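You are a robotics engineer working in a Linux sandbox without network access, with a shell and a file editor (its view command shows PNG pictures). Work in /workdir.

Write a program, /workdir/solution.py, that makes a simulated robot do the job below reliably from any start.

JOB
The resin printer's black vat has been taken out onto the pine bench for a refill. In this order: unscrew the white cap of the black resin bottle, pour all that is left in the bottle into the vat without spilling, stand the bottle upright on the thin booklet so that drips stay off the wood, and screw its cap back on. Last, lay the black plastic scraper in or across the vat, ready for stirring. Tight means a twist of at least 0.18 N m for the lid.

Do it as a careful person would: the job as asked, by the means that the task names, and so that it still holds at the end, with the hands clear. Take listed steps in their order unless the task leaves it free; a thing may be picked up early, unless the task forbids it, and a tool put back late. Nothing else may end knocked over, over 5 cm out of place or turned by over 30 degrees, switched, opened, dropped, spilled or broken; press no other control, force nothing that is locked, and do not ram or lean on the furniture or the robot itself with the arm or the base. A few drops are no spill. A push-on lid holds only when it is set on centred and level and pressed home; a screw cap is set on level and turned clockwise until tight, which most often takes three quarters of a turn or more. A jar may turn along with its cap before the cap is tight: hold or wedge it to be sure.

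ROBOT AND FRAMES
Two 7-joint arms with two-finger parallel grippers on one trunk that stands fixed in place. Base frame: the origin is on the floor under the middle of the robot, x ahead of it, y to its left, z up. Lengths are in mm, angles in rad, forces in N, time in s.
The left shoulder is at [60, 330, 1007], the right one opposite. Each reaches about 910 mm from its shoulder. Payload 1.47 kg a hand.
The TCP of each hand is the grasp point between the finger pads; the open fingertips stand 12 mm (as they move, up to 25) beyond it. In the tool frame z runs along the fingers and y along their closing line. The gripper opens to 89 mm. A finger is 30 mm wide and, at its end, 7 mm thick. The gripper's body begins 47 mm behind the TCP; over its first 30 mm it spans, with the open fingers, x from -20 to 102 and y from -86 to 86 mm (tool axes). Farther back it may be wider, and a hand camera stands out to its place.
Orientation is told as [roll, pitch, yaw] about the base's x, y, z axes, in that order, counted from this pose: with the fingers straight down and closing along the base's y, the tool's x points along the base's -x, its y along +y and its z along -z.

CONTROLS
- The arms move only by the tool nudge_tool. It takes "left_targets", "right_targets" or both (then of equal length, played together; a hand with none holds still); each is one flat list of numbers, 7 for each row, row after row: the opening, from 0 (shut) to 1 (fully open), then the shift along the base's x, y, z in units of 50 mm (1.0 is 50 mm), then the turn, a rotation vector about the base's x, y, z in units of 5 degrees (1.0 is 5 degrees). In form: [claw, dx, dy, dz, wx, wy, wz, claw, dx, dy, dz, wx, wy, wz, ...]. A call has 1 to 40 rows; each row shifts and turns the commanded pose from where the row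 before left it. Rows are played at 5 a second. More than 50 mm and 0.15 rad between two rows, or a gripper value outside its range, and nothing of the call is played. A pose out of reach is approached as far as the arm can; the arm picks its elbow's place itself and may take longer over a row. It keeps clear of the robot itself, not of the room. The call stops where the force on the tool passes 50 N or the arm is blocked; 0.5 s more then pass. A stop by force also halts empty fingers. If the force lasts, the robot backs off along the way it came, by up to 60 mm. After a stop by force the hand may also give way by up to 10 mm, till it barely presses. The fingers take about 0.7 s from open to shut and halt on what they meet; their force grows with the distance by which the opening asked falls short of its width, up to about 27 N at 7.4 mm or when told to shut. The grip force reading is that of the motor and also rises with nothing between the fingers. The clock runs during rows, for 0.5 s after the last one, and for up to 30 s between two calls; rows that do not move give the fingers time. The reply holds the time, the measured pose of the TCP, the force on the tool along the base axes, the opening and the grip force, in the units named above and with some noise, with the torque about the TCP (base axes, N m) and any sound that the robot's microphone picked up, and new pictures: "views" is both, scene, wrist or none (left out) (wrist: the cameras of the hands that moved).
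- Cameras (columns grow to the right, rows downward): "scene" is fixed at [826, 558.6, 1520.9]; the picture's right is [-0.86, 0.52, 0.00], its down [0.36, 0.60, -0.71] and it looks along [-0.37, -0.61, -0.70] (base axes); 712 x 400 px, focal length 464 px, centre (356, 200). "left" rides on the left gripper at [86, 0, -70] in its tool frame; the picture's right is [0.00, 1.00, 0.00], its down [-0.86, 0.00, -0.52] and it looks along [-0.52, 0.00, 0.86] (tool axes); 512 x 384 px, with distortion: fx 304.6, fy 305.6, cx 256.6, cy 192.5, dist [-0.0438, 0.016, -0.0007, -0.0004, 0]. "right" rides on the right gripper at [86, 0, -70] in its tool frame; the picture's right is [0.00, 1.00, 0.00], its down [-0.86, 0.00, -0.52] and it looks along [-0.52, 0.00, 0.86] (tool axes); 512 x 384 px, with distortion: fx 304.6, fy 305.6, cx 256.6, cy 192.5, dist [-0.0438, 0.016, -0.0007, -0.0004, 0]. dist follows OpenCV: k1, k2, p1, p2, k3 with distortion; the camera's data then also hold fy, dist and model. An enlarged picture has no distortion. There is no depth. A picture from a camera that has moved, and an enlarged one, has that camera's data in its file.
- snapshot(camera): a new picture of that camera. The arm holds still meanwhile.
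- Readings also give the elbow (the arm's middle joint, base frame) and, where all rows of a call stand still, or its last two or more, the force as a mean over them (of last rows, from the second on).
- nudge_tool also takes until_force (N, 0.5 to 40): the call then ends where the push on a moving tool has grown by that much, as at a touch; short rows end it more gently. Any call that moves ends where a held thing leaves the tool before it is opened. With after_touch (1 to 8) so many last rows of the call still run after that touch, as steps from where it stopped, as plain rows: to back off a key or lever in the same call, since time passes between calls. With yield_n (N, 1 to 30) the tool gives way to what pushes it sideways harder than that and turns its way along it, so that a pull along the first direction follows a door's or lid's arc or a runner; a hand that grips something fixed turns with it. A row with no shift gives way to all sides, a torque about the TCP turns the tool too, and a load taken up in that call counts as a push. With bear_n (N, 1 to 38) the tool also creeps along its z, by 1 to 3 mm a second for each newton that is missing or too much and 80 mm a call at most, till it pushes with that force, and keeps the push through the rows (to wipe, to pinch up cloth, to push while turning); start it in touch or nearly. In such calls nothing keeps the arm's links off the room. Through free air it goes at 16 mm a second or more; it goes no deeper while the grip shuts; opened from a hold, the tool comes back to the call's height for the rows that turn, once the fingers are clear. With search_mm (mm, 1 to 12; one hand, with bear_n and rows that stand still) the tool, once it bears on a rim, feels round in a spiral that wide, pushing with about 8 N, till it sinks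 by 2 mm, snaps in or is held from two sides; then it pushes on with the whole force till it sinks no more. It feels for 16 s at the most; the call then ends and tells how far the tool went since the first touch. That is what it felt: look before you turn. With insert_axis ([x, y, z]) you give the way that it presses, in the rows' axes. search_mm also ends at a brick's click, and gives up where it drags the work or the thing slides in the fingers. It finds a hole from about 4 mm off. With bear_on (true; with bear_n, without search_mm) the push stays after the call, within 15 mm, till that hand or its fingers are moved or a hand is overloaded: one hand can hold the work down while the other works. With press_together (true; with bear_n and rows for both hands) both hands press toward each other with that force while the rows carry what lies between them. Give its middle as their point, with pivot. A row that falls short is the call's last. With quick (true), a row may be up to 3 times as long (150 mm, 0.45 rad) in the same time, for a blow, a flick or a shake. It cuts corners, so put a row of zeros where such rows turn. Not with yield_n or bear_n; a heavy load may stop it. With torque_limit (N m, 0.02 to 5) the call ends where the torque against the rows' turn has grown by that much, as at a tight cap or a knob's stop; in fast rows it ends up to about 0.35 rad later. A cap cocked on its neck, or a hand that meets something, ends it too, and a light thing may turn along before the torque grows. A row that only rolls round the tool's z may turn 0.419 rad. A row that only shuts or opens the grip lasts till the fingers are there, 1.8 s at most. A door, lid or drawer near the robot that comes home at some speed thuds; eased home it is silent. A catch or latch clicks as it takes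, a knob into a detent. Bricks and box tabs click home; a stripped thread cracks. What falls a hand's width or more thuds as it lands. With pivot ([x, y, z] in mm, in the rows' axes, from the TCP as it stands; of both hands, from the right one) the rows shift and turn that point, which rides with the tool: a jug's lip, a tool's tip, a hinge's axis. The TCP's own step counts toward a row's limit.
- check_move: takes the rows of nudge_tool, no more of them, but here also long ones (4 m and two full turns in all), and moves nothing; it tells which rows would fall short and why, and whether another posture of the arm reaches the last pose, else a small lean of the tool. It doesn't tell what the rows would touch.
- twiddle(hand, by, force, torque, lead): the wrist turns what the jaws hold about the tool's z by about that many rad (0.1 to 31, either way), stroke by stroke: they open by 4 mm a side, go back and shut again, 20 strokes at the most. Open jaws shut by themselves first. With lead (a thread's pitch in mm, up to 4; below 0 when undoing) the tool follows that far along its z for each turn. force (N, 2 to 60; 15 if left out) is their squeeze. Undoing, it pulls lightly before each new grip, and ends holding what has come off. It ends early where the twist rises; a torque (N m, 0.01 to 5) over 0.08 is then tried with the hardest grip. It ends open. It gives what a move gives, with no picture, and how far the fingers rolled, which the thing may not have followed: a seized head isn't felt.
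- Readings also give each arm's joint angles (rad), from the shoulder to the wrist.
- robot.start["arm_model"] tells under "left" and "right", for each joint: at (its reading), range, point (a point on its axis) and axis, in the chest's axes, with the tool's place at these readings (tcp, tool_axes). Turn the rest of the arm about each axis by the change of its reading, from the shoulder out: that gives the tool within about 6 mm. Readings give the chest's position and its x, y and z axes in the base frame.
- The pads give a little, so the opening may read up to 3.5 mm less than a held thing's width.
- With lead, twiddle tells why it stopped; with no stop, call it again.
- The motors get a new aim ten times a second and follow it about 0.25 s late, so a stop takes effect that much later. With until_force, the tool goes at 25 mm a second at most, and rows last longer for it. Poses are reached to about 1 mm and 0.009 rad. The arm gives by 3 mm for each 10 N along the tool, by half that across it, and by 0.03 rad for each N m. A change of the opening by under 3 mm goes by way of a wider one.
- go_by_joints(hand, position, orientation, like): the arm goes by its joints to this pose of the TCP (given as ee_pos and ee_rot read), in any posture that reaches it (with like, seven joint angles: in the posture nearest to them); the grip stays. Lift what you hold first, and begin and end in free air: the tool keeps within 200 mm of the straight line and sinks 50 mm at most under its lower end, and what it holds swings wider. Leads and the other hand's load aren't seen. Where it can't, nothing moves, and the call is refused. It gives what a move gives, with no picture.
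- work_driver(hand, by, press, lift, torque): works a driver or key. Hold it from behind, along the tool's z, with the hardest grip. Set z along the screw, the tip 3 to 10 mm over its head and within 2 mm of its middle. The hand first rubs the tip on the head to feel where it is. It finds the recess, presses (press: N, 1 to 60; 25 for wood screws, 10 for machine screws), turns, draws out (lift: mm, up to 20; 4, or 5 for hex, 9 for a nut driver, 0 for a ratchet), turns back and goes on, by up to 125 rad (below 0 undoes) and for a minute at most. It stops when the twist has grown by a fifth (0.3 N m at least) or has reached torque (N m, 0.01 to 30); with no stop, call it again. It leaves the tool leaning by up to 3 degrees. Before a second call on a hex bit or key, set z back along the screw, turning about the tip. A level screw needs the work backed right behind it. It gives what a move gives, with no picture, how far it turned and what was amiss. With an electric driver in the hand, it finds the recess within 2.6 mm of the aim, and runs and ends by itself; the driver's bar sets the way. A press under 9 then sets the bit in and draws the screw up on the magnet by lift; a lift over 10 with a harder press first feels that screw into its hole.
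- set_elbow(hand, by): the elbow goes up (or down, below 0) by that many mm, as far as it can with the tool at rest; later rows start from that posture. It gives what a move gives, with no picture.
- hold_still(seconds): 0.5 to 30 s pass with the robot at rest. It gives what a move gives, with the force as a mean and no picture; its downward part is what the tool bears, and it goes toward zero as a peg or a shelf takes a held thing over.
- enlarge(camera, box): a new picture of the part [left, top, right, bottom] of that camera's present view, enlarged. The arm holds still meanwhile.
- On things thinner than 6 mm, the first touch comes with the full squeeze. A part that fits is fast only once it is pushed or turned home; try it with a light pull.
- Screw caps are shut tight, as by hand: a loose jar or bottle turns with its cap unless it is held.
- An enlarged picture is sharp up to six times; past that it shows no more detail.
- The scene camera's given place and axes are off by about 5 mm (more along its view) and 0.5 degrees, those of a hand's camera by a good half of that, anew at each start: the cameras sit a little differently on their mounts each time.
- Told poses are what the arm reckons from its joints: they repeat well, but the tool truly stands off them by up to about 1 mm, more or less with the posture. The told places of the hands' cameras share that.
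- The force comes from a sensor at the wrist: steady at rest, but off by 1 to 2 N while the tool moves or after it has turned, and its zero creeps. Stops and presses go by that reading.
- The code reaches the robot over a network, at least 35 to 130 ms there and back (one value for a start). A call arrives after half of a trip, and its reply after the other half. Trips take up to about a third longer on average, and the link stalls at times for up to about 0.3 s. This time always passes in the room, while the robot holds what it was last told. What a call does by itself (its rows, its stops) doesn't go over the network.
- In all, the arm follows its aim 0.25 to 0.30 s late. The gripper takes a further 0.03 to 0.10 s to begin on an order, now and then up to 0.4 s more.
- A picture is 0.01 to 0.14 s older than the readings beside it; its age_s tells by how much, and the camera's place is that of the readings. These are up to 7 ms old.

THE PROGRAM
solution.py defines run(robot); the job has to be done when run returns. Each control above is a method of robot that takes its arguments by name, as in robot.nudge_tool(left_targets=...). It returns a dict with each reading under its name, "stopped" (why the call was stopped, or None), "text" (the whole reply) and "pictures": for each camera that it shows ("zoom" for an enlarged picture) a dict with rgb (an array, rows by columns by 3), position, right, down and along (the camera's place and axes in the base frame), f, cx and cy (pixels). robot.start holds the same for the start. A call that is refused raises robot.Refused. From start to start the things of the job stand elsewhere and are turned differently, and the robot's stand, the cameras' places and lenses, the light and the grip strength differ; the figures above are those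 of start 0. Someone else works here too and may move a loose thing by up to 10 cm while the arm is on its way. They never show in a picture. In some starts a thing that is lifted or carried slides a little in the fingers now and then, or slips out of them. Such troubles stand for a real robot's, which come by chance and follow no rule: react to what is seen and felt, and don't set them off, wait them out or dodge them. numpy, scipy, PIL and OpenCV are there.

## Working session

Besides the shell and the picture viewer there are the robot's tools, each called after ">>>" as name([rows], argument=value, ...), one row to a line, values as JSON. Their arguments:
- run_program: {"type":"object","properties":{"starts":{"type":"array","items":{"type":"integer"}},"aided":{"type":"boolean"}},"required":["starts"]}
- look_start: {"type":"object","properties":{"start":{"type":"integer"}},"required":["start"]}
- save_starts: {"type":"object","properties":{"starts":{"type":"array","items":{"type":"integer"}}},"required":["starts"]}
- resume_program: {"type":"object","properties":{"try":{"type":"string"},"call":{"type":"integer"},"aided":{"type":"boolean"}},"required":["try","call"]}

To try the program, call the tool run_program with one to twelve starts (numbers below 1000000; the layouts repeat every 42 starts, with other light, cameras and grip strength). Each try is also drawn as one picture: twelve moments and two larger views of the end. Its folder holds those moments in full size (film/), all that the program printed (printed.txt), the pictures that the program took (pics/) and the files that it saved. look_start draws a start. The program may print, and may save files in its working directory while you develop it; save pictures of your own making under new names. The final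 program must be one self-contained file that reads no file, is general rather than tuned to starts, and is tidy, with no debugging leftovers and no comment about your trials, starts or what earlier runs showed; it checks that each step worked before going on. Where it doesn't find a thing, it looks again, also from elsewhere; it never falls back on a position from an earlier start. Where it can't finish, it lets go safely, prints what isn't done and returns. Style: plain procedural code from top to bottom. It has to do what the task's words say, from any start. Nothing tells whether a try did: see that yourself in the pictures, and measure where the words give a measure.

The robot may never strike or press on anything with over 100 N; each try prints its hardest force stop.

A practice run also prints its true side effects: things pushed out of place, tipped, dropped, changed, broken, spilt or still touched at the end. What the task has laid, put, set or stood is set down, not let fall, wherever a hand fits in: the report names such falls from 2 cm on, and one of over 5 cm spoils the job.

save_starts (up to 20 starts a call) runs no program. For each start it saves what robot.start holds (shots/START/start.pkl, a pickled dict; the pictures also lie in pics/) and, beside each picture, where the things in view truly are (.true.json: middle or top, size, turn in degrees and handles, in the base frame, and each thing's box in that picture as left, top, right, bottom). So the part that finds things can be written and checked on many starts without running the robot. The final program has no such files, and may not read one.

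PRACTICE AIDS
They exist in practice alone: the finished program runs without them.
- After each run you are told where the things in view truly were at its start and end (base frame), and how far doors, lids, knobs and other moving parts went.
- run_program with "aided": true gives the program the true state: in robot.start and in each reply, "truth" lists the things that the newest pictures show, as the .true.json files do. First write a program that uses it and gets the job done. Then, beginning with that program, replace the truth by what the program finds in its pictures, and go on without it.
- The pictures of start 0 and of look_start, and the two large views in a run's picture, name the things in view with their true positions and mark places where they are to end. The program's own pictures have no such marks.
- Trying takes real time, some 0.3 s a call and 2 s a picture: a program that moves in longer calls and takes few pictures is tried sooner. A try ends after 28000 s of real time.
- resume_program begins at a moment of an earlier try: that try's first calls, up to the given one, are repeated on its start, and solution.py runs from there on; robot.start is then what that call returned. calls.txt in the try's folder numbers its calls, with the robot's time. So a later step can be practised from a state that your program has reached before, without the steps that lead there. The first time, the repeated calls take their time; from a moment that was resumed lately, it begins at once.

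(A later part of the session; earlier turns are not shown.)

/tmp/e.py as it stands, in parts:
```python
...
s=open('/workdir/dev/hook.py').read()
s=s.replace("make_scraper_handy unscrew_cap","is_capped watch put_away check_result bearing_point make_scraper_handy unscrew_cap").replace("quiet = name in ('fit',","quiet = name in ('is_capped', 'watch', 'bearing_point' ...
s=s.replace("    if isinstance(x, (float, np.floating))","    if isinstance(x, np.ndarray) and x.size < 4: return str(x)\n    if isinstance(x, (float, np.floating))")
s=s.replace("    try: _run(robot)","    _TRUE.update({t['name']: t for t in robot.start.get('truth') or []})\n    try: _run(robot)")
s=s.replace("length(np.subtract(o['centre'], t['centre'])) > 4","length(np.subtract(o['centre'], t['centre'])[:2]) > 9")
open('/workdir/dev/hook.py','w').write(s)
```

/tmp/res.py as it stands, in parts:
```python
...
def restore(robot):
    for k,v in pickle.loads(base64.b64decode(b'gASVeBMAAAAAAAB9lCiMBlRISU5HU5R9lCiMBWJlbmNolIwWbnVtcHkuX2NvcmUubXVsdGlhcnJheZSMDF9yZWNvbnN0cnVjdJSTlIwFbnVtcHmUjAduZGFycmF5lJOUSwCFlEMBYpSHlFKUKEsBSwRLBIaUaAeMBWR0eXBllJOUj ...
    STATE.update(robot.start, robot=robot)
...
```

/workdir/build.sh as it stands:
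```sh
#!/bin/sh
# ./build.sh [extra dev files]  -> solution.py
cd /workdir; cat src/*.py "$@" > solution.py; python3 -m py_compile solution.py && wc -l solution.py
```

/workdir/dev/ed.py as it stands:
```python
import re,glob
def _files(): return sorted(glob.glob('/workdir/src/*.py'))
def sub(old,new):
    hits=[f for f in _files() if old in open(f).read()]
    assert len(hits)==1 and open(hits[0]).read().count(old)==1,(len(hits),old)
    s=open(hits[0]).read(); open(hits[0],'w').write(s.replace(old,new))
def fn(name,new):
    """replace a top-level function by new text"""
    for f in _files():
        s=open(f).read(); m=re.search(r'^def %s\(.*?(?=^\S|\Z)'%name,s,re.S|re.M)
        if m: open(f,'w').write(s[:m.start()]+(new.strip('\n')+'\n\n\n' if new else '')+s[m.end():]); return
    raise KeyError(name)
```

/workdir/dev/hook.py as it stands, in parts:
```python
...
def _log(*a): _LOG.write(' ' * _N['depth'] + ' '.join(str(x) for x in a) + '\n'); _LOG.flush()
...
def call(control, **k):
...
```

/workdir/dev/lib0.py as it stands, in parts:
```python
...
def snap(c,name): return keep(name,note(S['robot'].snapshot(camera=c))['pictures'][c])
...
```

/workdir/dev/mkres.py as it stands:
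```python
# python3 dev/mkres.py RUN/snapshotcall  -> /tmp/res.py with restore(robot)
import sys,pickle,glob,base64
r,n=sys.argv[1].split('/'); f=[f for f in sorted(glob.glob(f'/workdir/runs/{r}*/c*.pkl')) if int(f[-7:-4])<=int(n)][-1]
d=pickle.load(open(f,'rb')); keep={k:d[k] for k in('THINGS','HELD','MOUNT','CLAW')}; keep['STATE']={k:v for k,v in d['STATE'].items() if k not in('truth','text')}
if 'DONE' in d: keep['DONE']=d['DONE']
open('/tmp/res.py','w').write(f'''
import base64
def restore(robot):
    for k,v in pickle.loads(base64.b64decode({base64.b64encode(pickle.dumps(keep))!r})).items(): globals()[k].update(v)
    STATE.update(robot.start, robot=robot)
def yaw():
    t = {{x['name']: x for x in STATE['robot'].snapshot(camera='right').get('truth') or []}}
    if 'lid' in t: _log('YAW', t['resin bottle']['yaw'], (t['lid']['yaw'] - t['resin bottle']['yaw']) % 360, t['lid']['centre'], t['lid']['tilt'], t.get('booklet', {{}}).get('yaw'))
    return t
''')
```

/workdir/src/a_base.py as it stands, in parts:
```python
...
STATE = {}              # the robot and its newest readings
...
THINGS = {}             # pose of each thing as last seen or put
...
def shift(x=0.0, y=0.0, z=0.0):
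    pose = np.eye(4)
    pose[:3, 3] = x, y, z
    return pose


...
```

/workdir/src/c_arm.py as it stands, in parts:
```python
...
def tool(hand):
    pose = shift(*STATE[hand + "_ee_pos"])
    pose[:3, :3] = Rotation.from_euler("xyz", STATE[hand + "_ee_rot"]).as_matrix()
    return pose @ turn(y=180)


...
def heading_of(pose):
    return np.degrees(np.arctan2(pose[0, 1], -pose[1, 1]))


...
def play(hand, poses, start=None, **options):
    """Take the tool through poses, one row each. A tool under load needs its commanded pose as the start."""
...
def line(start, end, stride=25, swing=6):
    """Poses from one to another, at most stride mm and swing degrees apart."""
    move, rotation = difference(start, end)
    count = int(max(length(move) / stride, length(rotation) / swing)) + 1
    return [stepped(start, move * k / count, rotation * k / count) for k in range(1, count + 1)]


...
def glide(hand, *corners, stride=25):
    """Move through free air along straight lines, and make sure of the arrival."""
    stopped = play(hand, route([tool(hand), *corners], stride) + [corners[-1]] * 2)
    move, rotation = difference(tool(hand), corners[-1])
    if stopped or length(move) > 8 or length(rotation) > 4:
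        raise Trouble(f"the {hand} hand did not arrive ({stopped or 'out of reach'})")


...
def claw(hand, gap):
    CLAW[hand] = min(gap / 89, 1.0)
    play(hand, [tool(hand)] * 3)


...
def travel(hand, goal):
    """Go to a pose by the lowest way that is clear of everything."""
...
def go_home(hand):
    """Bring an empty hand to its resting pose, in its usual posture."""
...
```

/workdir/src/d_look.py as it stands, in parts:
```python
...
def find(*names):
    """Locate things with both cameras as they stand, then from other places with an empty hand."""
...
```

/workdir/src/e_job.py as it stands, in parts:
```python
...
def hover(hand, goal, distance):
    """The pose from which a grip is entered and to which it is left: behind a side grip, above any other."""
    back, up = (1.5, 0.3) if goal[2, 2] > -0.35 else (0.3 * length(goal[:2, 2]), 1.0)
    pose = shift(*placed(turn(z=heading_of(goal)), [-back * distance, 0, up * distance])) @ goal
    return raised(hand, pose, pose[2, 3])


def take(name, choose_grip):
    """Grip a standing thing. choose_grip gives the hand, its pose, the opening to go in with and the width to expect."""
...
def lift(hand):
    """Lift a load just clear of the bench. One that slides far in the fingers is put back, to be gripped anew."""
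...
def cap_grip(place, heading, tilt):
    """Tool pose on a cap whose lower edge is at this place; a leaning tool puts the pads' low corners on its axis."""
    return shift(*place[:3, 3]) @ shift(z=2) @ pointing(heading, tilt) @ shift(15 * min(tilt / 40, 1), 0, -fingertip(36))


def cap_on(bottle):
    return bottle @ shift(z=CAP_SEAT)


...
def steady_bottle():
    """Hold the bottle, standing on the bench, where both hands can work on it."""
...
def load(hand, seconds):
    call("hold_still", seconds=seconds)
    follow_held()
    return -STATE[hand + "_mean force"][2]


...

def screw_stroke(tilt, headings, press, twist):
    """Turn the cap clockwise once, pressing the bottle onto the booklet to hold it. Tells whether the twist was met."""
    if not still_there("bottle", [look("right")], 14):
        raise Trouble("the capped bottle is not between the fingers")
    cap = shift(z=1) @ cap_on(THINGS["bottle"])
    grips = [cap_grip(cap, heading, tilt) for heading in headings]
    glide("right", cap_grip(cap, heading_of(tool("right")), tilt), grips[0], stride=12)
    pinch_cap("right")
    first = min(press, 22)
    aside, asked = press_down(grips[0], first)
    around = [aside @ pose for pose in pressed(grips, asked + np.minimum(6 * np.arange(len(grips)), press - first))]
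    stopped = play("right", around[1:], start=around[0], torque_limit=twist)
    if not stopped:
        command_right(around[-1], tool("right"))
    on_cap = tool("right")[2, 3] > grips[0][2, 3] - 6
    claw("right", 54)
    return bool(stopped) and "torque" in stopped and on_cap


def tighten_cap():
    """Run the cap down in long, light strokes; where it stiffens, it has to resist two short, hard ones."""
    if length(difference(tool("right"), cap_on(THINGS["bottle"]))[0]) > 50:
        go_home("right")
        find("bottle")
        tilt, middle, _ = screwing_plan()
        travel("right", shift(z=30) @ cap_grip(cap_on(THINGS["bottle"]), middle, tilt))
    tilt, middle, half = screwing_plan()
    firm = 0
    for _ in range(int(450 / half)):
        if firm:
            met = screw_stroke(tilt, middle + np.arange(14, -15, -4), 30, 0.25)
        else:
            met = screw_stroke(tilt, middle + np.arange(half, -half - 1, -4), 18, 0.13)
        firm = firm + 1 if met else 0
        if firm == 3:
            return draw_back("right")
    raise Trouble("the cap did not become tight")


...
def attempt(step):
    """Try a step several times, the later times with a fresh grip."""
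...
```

>>> run_program(starts=[2,3,6,7,8,9], aided=true)

```text
start 2: the program ran to its end; ended at 380 s after 208 calls; force stops 0; side effects: none; picture: runs/018_start2/film.png
truly, at the start (base frame, mm): resin bottle middle [706.0, 185.0, 859.0], turned 13.0 degrees; resin vat middle [570.0, 50.0, 795.0], turned 90.0 degrees; booklet middle [736.0, -193.0, 782.0], turned -168.0 degrees; plastic scraper middle [792.0, -14.0, 786.0], turned -175.0 degrees; lid middle [706.0, 185.0, 933.0], turned 13.0 degrees
truly, at the end (base frame, mm): resin bottle middle [735.0, -191.0, 863.0], turned -25.0 degrees; resin vat middle [570.0, 50.0, 795.0], turned 90.0 degrees; booklet middle [734.0, -193.0, 782.0], turned -168.0 degrees; plastic scraper middle [567.0, 53.0, 793.0], turned -90.0 degrees; lid middle [735.0, -191.0, 938.0], turned -7.0 degrees; tile case front clasp middle [756.0, 493.0, 966.0], turned to -0.0 degrees (shut 0.0, open 60.0); wash and cure station door middle [901.0, 52.0, 1127.0], turned to 0.0 degrees (shut 0.0, open 110.0); plywood card middle [687.0, 372.0, 806.0], turned 1.0 degrees; plywood card middle [690.0, 373.0, 802.0], turned 1.0 degrees; plywood card middle [690.0, 373.0, 798.0], turned -1.0 degrees; plywood card middle [687.0, 372.0, 790.0], turned -1.0 degrees; plywood card middle [688.0, 371.0, 786.0], turned 0.0 degrees; plywood card middle [690.0, 372.0, 782.0], turned 1.0 degrees; clear tile case middle [765.0, 560.0, 946.0], turned -8.0 degrees; wooden tile middle [811.0, 529.0, 938.0], turned -8.0 degrees
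truly, parts that move: wash and cure station door turns from 0 (shut) to 110 (open) degrees: 0 at the start, 0 to 0 on the way, 0 at the end; wash and cure station mode dial turns from 0 (shut) to 70 (open) degrees: -0 at the start, -0 to -0 on the way, -0 at the end; wash and cure station start button slides from 0 (shut) to 3 (open) mm: -0 at the start, -0 to -0 on the way, -0 at the end; wash and cure station power switch turns from -7 (shut) to 7 (open) degrees: -7 at the start, -7 to -7 on the way, -7 at the end; resin printer print button slides from 0 (shut) to 3 (open) mm: -0 at the start, -0 to -0 on the way, -0 at the end; tile case front clasp turns from 0 (shut) to 60 (open) degrees: -0 at the start, -0 to -0 on the way, -0 at the end
calls 208 time 379.2

start 3: the program ran to its end; ended at 402 s after 216 calls; force stops 0; side effects: none; picture: runs/018_start3/film.png
truly, at the start (base frame, mm): resin bottle middle [691.0, 78.0, 859.0], turned -94.0 degrees; resin vat middle [570.0, 0.0, 795.0], turned 90.0 degrees; booklet middle [595.0, -226.0, 782.0], turned -1.0 degrees; plastic scraper middle [763.0, -68.0, 786.0], turned -95.0 degrees; lid middle [691.0, 78.0, 933.0], turned -94.0 degrees
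truly, at the end (base frame, mm): resin bottle middle [582.0, -227.0, 863.0], turned -145.0 degrees; resin vat middle [570.0, 0.0, 795.0], turned 90.0 degrees; booklet middle [592.0, -227.0, 782.0], turned -2.0 degrees; plastic scraper middle [568.0, 4.0, 793.0], turned -90.0 degrees; lid middle [582.0, -226.0, 938.0], turned -133.0 degrees; tile case front clasp middle [756.0, 443.0, 966.0], turned to -0.0 degrees (shut 0.0, open 60.0); wooden tile middle [712.0, 493.0, 938.0], turned -8.0 degrees; plywood card middle [687.0, 322.0, 806.0], turned 1.0 degrees; plywood card middle [690.0, 323.0, 802.0], turned 1.0 degrees; wooden tile middle [762.0, 486.0, 938.0], turned -8.0 degrees; clear tile case lid middle [765.0, 510.0, 973.0], turned -8.0 degrees; plywood card middle [690.0, 323.0, 798.0], turned -1.0 degrees; plywood card middle [690.0, 324.0, 794.0], turned 0.0 degrees; plywood card middle [687.0, 322.0, 790.0], turned -1.0 degrees; plywood card middle [688.0, 321.0, 786.0], turned 0.0 degrees; plywood card middle [690.0, 322.0, 782.0], turned 1.0 degrees
truly, parts that move: wash and cure station door turns from 0 (shut) to 110 (open) degrees: 0 at the start, 0 to 0 on the way, 0 at the end; tile case front clasp turns from 0 (shut) to 60 (open) degrees: -0 at the start, -0 to -0 on the way, -0 at the end; wash and cure station mode dial turns from 0 (shut) to 70 (open) degrees: -0 at the start, -0 to -0 on the way, -0 at the end; wash and cure station start button slides from 0 (shut) to 3 (open) mm: -0 at the start, -0 to -0 on the way, -0 at the end; wash and cure station power switch turns from -7 (shut) to 7 (open) degrees: -7 at the start, -7 to -7 on the way, -7 at the end; resin printer print button slides from 0 (shut) to 3 (open) mm: -0 at the start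, -0 to -0 on the way, -0 at the end
calls 216 time 400.8

start 6: the program ran to its end; ended at 451 s after 253 calls; force stops 0; side effects: none; picture: runs/018_start6/film.png
truly, at the start (base frame, mm): resin bottle middle [611.0, 252.0, 859.0], turned 156.0 degrees; resin vat middle [620.0, 50.0, 795.0], turned 90.0 degrees; booklet middle [645.0, -147.0, 782.0], turned -159.0 degrees; plastic scraper middle [860.0, -19.0, 786.0], turned 40.0 degrees
truly, at the end (base frame, mm): resin bottle middle [632.0, -146.0, 863.0], turned 82.0 degrees; resin vat middle [620.0, 50.0, 795.0], turned 90.0 degrees; booklet middle [641.0, -147.0, 782.0], turned -160.0 degrees; plastic scraper middle [620.0, 56.0, 793.0], turned 91.0 degrees; lid middle [632.0, -146.0, 938.0], turned 88.0 degrees; tile case front clasp middle [806.0, 493.0, 966.0], turned to -0.0 degrees (shut 0.0, open 60.0); plywood card middle [737.0, 372.0, 806.0], turned 1.0 degrees; plywood card middle [740.0, 373.0, 802.0], turned 1.0 degrees; plywood card middle [740.0, 373.0, 798.0], turned -1.0 degrees; wash and cure station door middle [951.0, 52.0, 1127.0], turned to 0.0 degrees (shut 0.0, open 110.0); plywood card middle [740.0, 374.0, 794.0], turned 0.0 degrees; wooden tile middle [762.0, 543.0, 938.0], turned -8.0 degrees; plywood card middle [737.0, 372.0, 790.0], turned -1.0 degrees; plywood card middle [738.0, 371.0, 786.0], turned 0.0 degrees; plywood card middle [740.0, 372.0, 782.0], turned 1.0 degrees
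truly, parts that move: tile case front clasp turns from 0 (shut) to 60 (open) degrees: -0 at the start, -0 to -0 on the way, -0 at the end; wash and cure station door turns from 0 (shut) to 110 (open) degrees: 0 at the start, 0 to 0 on the way, 0 at the end; wash and cure station start button slides from 0 (shut) to 3 (open) mm: -0 at the start, -0 to -0 on the way, -0 at the end; wash and cure station power switch turns from -7 (shut) to 7 (open) degrees: -7 at the start, -7 to -7 on the way, -7 at the end; wash and cure station mode dial turns from 0 (shut) to 70 (open) degrees: -0 at the start, -0 to -0 on the way, -0 at the end; resin printer print button slides from 0 (shut) to 3 (open) mm: -0 at the start, -0 to -0 on the way, -0 at the end
calls 253 time 450.2

start 7: the program ran to its end; ended at 398 s after 214 calls; force stops 0; side effects: none; picture: runs/018_start7/film.png
truly, at the start (base frame, mm): resin bottle middle [597.0, 228.0, 859.0], turned 17.0 degrees; resin vat middle [620.0, 50.0, 795.0], turned 90.0 degrees; booklet middle [637.0, -177.0, 782.0], turned 64.0 degrees; plastic scraper middle [832.0, -141.0, 786.0], turned 139.0 degrees
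truly, at the end (base frame, mm): resin bottle middle [626.0, -176.0, 863.0], turned -30.0 degrees; resin vat middle [620.0, 50.0, 795.0], turned 90.0 degrees; booklet middle [633.0, -177.0, 782.0], turned 63.0 degrees; plastic scraper middle [620.0, 53.0, 793.0], turned -89.0 degrees; lid middle [626.0, -176.0, 938.0], turned -20.0 degrees; plywood card middle [737.0, 372.0, 806.0], turned 1.0 degrees; plywood card middle [740.0, 373.0, 802.0], turned 1.0 degrees; plywood card middle [740.0, 373.0, 798.0], turned -1.0 degrees; wash and cure station door middle [951.0, 52.0, 1127.0], turned to 0.0 degrees (shut 0.0, open 110.0); plywood card middle [740.0, 374.0, 794.0], turned 0.0 degrees; plywood card middle [737.0, 372.0, 790.0], turned -1.0 degrees; plywood card middle [738.0, 371.0, 786.0], turned 0.0 degrees; plywood card middle [740.0, 372.0, 782.0], turned 1.0 degrees
truly, parts that move: wash and cure station door turns from 0 (shut) to 110 (open) degrees: 0 at the start, 0 to 0 on the way, 0 at the end; tile case front clasp turns from 0 (shut) to 60 (open) degrees: -0 at the start, -0 to -0 on the way, -0 at the end; wash and cure station mode dial turns from 0 (shut) to 70 (open) degrees: -0 at the start, -0 to -0 on the way, -0 at the end; wash and cure station start button slides from 0 (shut) to 3 (open) mm: -0 at the start, -0 to -0 on the way, -0 at the end; wash and cure station power switch turns from -7 (shut) to 7 (open) degrees: -7 at the start, -7 to -7 on the way, -7 at the end; resin printer print button slides from 0 (shut) to 3 (open) mm: -0 at the start, -0 to -0 on the way, -0 at the end
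calls 214 time 397.4

start 8: the program ran to its end; ended at 395 s after 213 calls; force stops 0; side effects: none; picture: runs/018_start8/film.png
truly, at the start (base frame, mm): resin bottle middle [704.0, 212.0, 859.0], turned 118.0 degrees; resin vat middle [620.0, 50.0, 795.0], turned 90.0 degrees; booklet middle [755.0, -197.0, 782.0], turned 37.0 degrees; plastic scraper middle [819.0, -37.0, 786.0], turned -175.0 degrees
truly, at the end (base frame, mm): resin bottle middle [746.0, -198.0, 863.0], turned 94.0 degrees; resin vat middle [620.0, 50.0, 795.0], turned 90.0 degrees; booklet middle [753.0, -197.0, 782.0], turned 37.0 degrees; plastic scraper middle [620.0, 54.0, 793.0], turned -90.0 degrees; lid middle [746.0, -198.0, 938.0], turned 99.0 degrees; tile case front clasp middle [806.0, 493.0, 966.0], turned to -0.0 degrees (shut 0.0, open 60.0); plywood card middle [737.0, 372.0, 806.0], turned 1.0 degrees; plywood card middle [740.0, 373.0, 802.0], turned 1.0 degrees; plywood card middle [740.0, 373.0, 798.0], turned -1.0 degrees; wash and cure station door middle [951.0, 52.0, 1127.0], turned to 0.0 degrees (shut 0.0, open 110.0); plywood card middle [740.0, 374.0, 794.0], turned 0.0 degrees; wooden tile middle [762.0, 543.0, 938.0], turned -8.0 degrees; plywood card middle [737.0, 372.0, 790.0], turned -1.0 degrees; plywood card middle [738.0, 371.0, 786.0], turned 0.0 degrees; plywood card middle [740.0, 372.0, 782.0], turned 1.0 degrees
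truly, parts that move: tile case front clasp turns from 0 (shut) to 60 (open) degrees: -0 at the start, -0 to -0 on the way, -0 at the end; wash and cure station door turns from 0 (shut) to 110 (open) degrees: 0 at the start, 0 to 0 on the way, 0 at the end; wash and cure station mode dial turns from 0 (shut) to 70 (open) degrees: -0 at the start, -0 to -0 on the way, -0 at the end; wash and cure station start button slides from 0 (shut) to 3 (open) mm: -0 at the start, -0 to -0 on the way, -0 at the end; wash and cure station power switch turns from -7 (shut) to 7 (open) degrees: -7 at the start, -7 to -7 on the way, -7 at the end; resin printer print button slides from 0 (shut) to 3 (open) mm: -0 at the start, -0 to -0 on the way, -0 at the end
calls 213 time 394.3

start 9: the program ran to its end; ended at 440 s after 240 calls; force stops 0; side effects: none; picture: runs/018_start9/film.png
truly, at the start (base frame, mm): resin bottle middle [786.0, 299.0, 859.0], turned -43.0 degrees; resin vat middle [620.0, 100.0, 795.0], turned 90.0 degrees; booklet middle [674.0, -107.0, 782.0], turned 81.0 degrees; plastic scraper middle [862.0, -137.0, 786.0], turned 51.0 degrees; lid middle [786.0, 299.0, 933.0], turned -43.0 degrees
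truly, at the end (base frame, mm): resin bottle middle [676.0, -107.0, 863.0], turned -80.0 degrees; resin vat middle [620.0, 100.0, 795.0], turned 90.0 degrees; booklet middle [671.0, -107.0, 782.0], turned 80.0 degrees; plastic scraper middle [620.0, 101.0, 793.0], turned 90.0 degrees; lid middle [676.0, -107.0, 938.0], turned 14.0 degrees; wash and cure station door middle [951.0, 102.0, 1127.0], turned to 0.0 degrees (shut 0.0, open 110.0); plywood card middle [737.0, 422.0, 806.0], turned 1.0 degrees; tile case front clasp middle [806.0, 543.0, 966.0], turned to -0.0 degrees (shut 0.0, open 60.0); plywood card middle [740.0, 423.0, 802.0], turned 1.0 degrees; plywood card middle [740.0, 423.0, 798.0], turned -1.0 degrees
truly, parts that move: wash and cure station door turns from 0 (shut) to 110 (open) degrees: 0 at the start, 0 to 0 on the way, 0 at the end; tile case front clasp turns from 0 (shut) to 60 (open) degrees: -0 at the start, -0 to -0 on the way, -0 at the end; wash and cure station mode dial turns from 0 (shut) to 70 (open) degrees: -0 at the start, -0 to -0 on the way, -0 at the end; resin printer print button slides from 0 (shut) to 3 (open) mm: -0 at the start, -0 to -0 on the way, -0 at the end; wash and cure station start button slides from 0 (shut) to 3 (open) mm: -0 at the start, -0 to -0 on the way, -0 at the end; wash and cure station power switch turns from -7 (shut) to 7 (open) degrees: -7 at the start, -7 to -7 on the way, -7 at the end
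calls 240 time 439.5
```

```bash
cd /workdir && cat > dev/yaws.py <<'EOF'
import sys,glob,re,pickle
for d in sorted(sum([glob.glob(f'/workdir/runs/{a}*') for a in sys.argv[1:]],[])):
    try: s=open(d+'/log.txt').read(); s=s[s.index('> tighten_cap'):]
    except Exception: continue
    o=[]
    for m in re.finditer(r'> screw_stroke \S+ _ (\d+).*\n *\[(\d+)\] snap(?s:.*?)< screw_stroke (\w)',s):
        t=pickle.load(open(f'{d}/c{int(m[2]):03d}.pkl','rb'))['true']
        if not t: break
        hs=re.findall(r' h(-?\d+) t\d+> F.*w3\d',m[0]); o.append(f"{(t['lid']['yaw']-t['resin bottle']['yaw'])%360:.0f}/b{t['resin bottle']['yaw']:.0f} -{m[1]}{m[3]}{int(hs[0])-int(hs[-1])}->")
    t=pickle.load(open(sorted(glob.glob(d+'/c*.pkl'))[-1],'rb'))['true']
    if t: print(d[14:],' '.join(o),f"{(t['lid']['yaw']-t['resin bottle']['yaw'])%360:.0f}/b{t['resin bottle']['yaw']:.0f}")
EOF
python3 dev/yaws.py 015 018; grep -H "MOVED\|!!" runs/018*/log.txt | cut -c1-150; for f in runs/018*/log.txt; do sed -n '/^> seat_cap/,/^> tighten/p' $f | grep -c bearing_point; done | paste -s
```

```text
015_start0 274/b98 -18F56-> 220/b96 -18F56-> 166/b94 -18F55-> 112/b93 -18F55-> 58/b91 -18T33-> 23/b92 -30T6-> 16/b93 -30T4-> 14/b92
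015_start1 269/b-16 -18F56-> 215/b-18 -18F56-> 162/b-21 -18F56-> 108/b-23 -18T12-> 95/b-21 -30F29-> 66/b-21 -18T44-> 21/b-20 -30T12-> 11/b-21 -30T2-> 8/b-21
015_start4 266/b-7 -18F56-> 212/b-9 -18F56-> 159/b-11 -18F56-> 103/b-12 -18F56-> 49/b-14 -18T33-> 17/b-15 -30T14-> 6/b-17 -30T5-> 5/b-21
018_start2 278/b-19 -18F57-> 224/b-21 -18F55-> 170/b-23 -18F56-> 117/b-25 -18F56-> 62/b-27 -18T30-> 31/b-26 -30T10-> 22/b-27 -30T2-> 18/b-25
018_start3 275/b-115 -18F56-> 221/b-117 -18F56-> 166/b-119 -18F56-> 111/b-120 -18F55-> 57/b-121 -18T37-> 21/b-122 -30T23-> 12/b-136 -30T10-> 12/b-145
018_start6 268/b126 -18T19-> 247/b128 -30F27-> 220/b127 -18F56-> 165/b126 -18F56-> 111/b124 -18F56-> 57/b122 -18T40-> 15/b124 -30F28-> 6/b106 -18T1-> 6/b105 -30T2-> 7/b102 -30T20-> 6/b82
018_start7 270/b-16 -18T49-> 221/b-17 -30F28-> 194/b-18 -18F56-> 139/b-19 -18T46-> 94/b-20 -30F28-> 67/b-21 -18T43-> 25/b-21 -30T18-> 12/b-26 -30T5-> 10/b-30
018_start8 266/b99 -18F56-> 212/b97 -18F56-> 158/b95 -18F56-> 104/b93 -18F56-> 50/b91 -18T32-> 18/b91 -30T6-> 11/b92 -30T4-> 5/b94
018_start9 355/b-72 -18T54-> 303/b-74 -30F27-> 277/b-75 -18T54-> 224/b-76 -30F28-> 196/b-76 -18F56-> 143/b-79 -18T36-> 108/b-79 -30T12-> 95/b-79 -30T2-> 94/b-80
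1	1	1	1	2	1
```

```bash
cd /workdir; for s in 3 6 8 2; do sed -n '/^> stand_on/,/^> scraper_into/p' runs/018_start$s/log.txt | grep "True bottle\|False bottle" | sed 's/.*bottle <\([-0-9]*,[-0-9]*\).*/\1/' | paste -s -d' '; done; n=$(sed -n '/^> tighten/,$p' runs/018_start3/log.txt | grep -m1 -o "\[[0-9]*\] snap" | tr -dc 0-9); T=1 ./lg 018_start3 $n $((n+24)); grep -A1 "^> scraper_into" runs/018_start[27]/log.txt -B2 | grep -o "start.*\[[0-9]*\] t"
```

```text
596,-226 596,-225 596,-226 594,-226 592,-226 590,-226 589,-225 588,-225 587,-225 584,-225
651,-144 650,-145 648,-145 647,-145 646,-145 644,-145 643,-145 642,-145 640,-145 639,-145 636,-145 635,-146 635,-146
757,-196 754,-196 755,-197 751,-198 750,-198 749,-198 748,-197 748,-197 748,-197 747,-198
741,-193 739,-194 740,-193 740,-193 738,-192 737,-192 736,-192 736,-191 736,-191 735,-191
 < True bottle <594,-226,784 h-6 t0> ERR [0.3 0.1 0. ]
 [134] r <592,-228,960 h39 t40> F[-0.15,0.11,-0.39] T[0.03,-0.01,0.01] w56.4 
 [135] r <592,-228,960 h39 t40> F[-0.03,-0.15,-0.1] T[0.01,-0.02,0.0] w35.2 
 [136] r <592,-228,960 h39 t40> F[1.1,0.53,14.3] T[0.06,-0.26,-0.01] w35.2 
 < bearing_point ([ 0.1 -7.1],14.40) 
 [137] r <591,-228,959 h39 t40> F[1.13,0.29,17.13] T[0.02,-0.23,-0.01] w35.2 
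 < bearing_point ([-2.9 -6.2],17.23) 
 [138] r <589,-225,959 h-17 t40> F[0.3,-0.4,14.8] T[-0.09,-0.1,0.03] w35.2 
 [139] r <589,-225,959 h-17 t40> F[-0.26,-0.35,2.85] T[0.01,0.05,0.0] w35.2 
 [140] r <589,-225,958 h-17 t40> F[-0.12,-0.28,0.64] T[0.07,0.05,0.04] w54.4 
 < screw_stroke False 
 > screw_stroke 40 _ 18 0.13
 < True bottle <592,-226,784 h-5 t0> ERR [-0.6 0.3 0. ]
 [142] r <590,-227,960 h39 t40> F[-0.06,0.12,0.08] T[0.01,-0.03,-0.01] w54.4 
 [143] r <590,-227,960 h39 t40> F[-0.09,-0.2,-0.01] T[0.0,-0.01,0.0] w35.6 
 [144] r <589,-228,960 h39 t40> F[1.31,1.09,14.37] T[0.17,-0.29,-0.03] w35.6 
 < bearing_point ([-0.7 -6.3],14.38) 
 [145] r <589,-228,960 h39 t40> F[1.18,0.24,17.03] T[0.01,-0.23,0.02] w35.6 
 < bearing_point ([-3.3 -6.4],17.04) 
 [146] r <588,-225,959 h-17 t40> F[0.8,-0.9,14.5] T[-0.14,-0.15,0.02] w35.6 
 [147] r <588,-225,959 h-17 t40> F[0.03,-0.21,0.63] T[0.01,-0.01,0.01] w35.6 
 [148] r <588,-225,959 h-17 t40> F[-0.04,-0.09,0.08] T[0.01,-0.01,0.01] w53.6 
 < screw_stroke False 
 > screw_stroke 40 _ 18 0.13
 < True bottle <590,-226,784 h-3 t0> ERR [0.3 0.3 0. ]
 [150] r <589,-228,960 h39 t40> F[0.17,0.29,-0.07] T[-0.01,0.04,0.02] w53.6 
 [151] r <588,-228,960 h39 t40> F[0.16,0.16,0.08] T[-0.02,-0.02,-0.01] w35.2 
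 [152] r <588,-228,960 h39 t40> F[1.19,0.85,14.67] T[0.06,-0.23,0.0] w35.2 
 < bearing_point ([-0.8 -5. ],14.59) 
 [153] r <587,-228,959 h39 t40> F[1.18,0.38,17.47] T[0.04,-0.21,-0.01] w35.2 
 < bearing_point ([-2.4 -0.9],17.39) 
 [154] r <586,-224,959 h-17 t40> F[0.9,-1.6,16.4] T[-0.09,-0.29,0.07] w35.2 
 [155] r <586,-224,959 h-17 t40> F[0.29,-0.41,2.3] T[-0.03,-0.03,0.01] w35.2 
 [156] r <586,-224,958 h-17 t40> F[0.27,-0.07,0.21] T[0.0,0.01,0.01] w54.4 
 < screw_stroke False 
 > screw_stroke 40 _ 18 0.13
 < True bottle <589,-225,784 h-3 t0> ERR [ 0.2 -0.2 0. ]
start2/log.txt- [179] t
start7/log.txt- [185] t
```

```bash
cd /workdir && cat > dev/measure.py <<'EOF'

def measure():
    go_home('right'); find('bottle'); take('bottle', right_grip_on_body); lift('right'); steady_bottle()
    cap, middle = cap_on(THINGS["bottle"]), heading_of(tool("right")); claw('left', 54)
    travel("left", hover("left", cap_grip(cap, middle - 40, 0), 45)); glide("left", cap_grip(cap, middle - 40, 0)); t0 = np.mean([call('hold_still',seconds=.5)['left_torque'][2] for _ in range(4)]); claw('left', 0); out = []
    for a in (1, 2, 3, 4, 6, 8, 12, 16, 20, 25, 32):
        play('left', line(tool('left'), cap_grip(cap, middle - 40 + a, 0), swing=1.5)); out.append(round(float(t0 - STATE['left_torque'][2]), 2))
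    print('UNDO', out); _log('UNDO', out)
EOF
python3 dev/mkres.py 018_start2/179 && cat > /tmp/x.py <<'EOF'
def run(robot):
    restore(robot); attempt(measure)
EOF
./build.sh dev/hook.py dev/measure.py /tmp/res.py /tmp/x.py
```

```text
1523 solution.py
```

>>> resume_program(try="018_start2", call=179, aided=true)

```text
start 2: the program ran to its end; ended at 391 s after 40 calls; force stops 0; side effects: resin bottle is still touched; resin bottle/cap is still touched; picture: runs/019_start2/film.png
truly, at the start (base frame, mm): resin bottle middle [706.0, 185.0, 859.0], turned 13.0 degrees; resin vat middle [570.0, 50.0, 795.0], turned 90.0 degrees; booklet middle [736.0, -193.0, 782.0], turned -168.0 degrees; plastic scraper middle [792.0, -14.0, 786.0], turned -175.0 degrees; lid middle [706.0, 185.0, 933.0], turned 13.0 degrees
truly, at the end (base frame, mm): resin bottle middle [705.0, 177.0, 859.0], turned 2.0 degrees; resin vat middle [570.0, 50.0, 795.0], turned 90.0 degrees; booklet middle [734.0, -193.0, 782.0], turned -168.0 degrees; plastic scraper middle [792.0, -14.0, 786.0], turned -175.0 degrees; lid middle [705.0, 176.0, 934.0], turned 52.0 degrees; wash and cure station mode dial middle [889.0, 150.0, 844.0], turned to -0.0 degrees (shut 0.0, open 70.0); plywood card middle [687.0, 372.0, 806.0], turned 1.0 degrees; plywood card middle [690.0, 373.0, 802.0], turned 1.0 degrees; plywood card middle [690.0, 373.0, 798.0], turned -1.0 degrees; plywood card middle [687.0, 372.0, 790.0], turned -1.0 degrees; plywood card middle [690.0, 374.0, 794.0], turned 0.0 degrees; plywood card middle [688.0, 371.0, 786.0], turned 0.0 degrees; plywood card middle [690.0, 372.0, 782.0], turned 1.0 degrees; wash and cure station start button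 middle [897.0, -5.0, 832.0], slid to -0.0 (shut 0.0, open 3.0); wash and cure station door middle [901.0, 52.0, 1127.0], turned to 0.0 degrees (shut 0.0, open 110.0); resin printer print button middle [900.0, 410.0, 830.0], slid to -0.0 (shut 0.0, open 3.0)
truly, parts that move: wash and cure station door turns from 0 (shut) to 110 (open) degrees: 0 at the start, 0 to 0 on the way, 0 at the end; wash and cure station mode dial turns from 0 (shut) to 70 (open) degrees: -0 at the start, -0 to -0 on the way, -0 at the end; wash and cure station start button slides from 0 (shut) to 3 (open) mm: -0 at the start, -0 to -0 on the way, -0 at the end; wash and cure station power switch turns from -7 (shut) to 7 (open) degrees: -7 at the start, -7 to -7 on the way, -7 at the end; resin printer print button slides from 0 (shut) to 3 (open) mm: -0 at the start, -0 to -0 on the way, -0 at the end; tile case front clasp turns from 0 (shut) to 60 (open) degrees: -0 at the start, -0 to -0 on the way, -0 at the end
UNDO [0.18, 0.27, 0.25, 0.23, 0.21, 0.18, 0.13, 0.08, 0.04, 0.05, 0.04]
```

```bash
cd /workdir; cat > /tmp/e.py <<'EOF'
exec(open('/workdir/dev/ed.py').read())
sub('''    cap = shift(z=1) @ cap_on(THINGS["bottle"])
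''','''    inward = np.clip(0.25 * (THINGS["booklet"] - THINGS["bottle"])[:2, 3], -1, 1)
    cap = shift(*inward, 1) @ cap_on(THINGS["bottle"])
''')
sub('''        if firm:
            met = screw_stroke(tilt, middle + np.arange(14, -15, -4), 30, 0.25)
        else:
            met = screw_stroke(tilt, middle + np.arange(half, -half - 1, -4), 18, 0.13)
        firm = firm + 1 if met else 0
        if firm == 3:
''','''        met = screw_stroke(tilt, middle, 14, 30, 0.25) if firm else screw_stroke(tilt, middle, half, 18, 0.14)
        firm = firm + 1 if met else 0
        if firm == 3:
            screw_stroke(tilt, middle, 8, 32, 0.33)
''')
sub('def screw_stroke(tilt, headings, press, twist):','def screw_stroke(tilt, middle, half, press, twist):')
sub('[cap_grip(cap, heading, tilt) for heading in headings]','[cap_grip(cap, middle + angle, tilt) for angle in range(half, -half - 1, -4)]')
s=open('/workdir/dev/yaws.py').read().replace(r"\S+ _ (\d+)",r"\S+ \S+ \S+ (\d+)"); open('/workdir/dev/yaws.py','w').write(s)
EOF
python3 /tmp/e.py; ./build.sh dev/hook.py
```

```text
1503 solution.py
```

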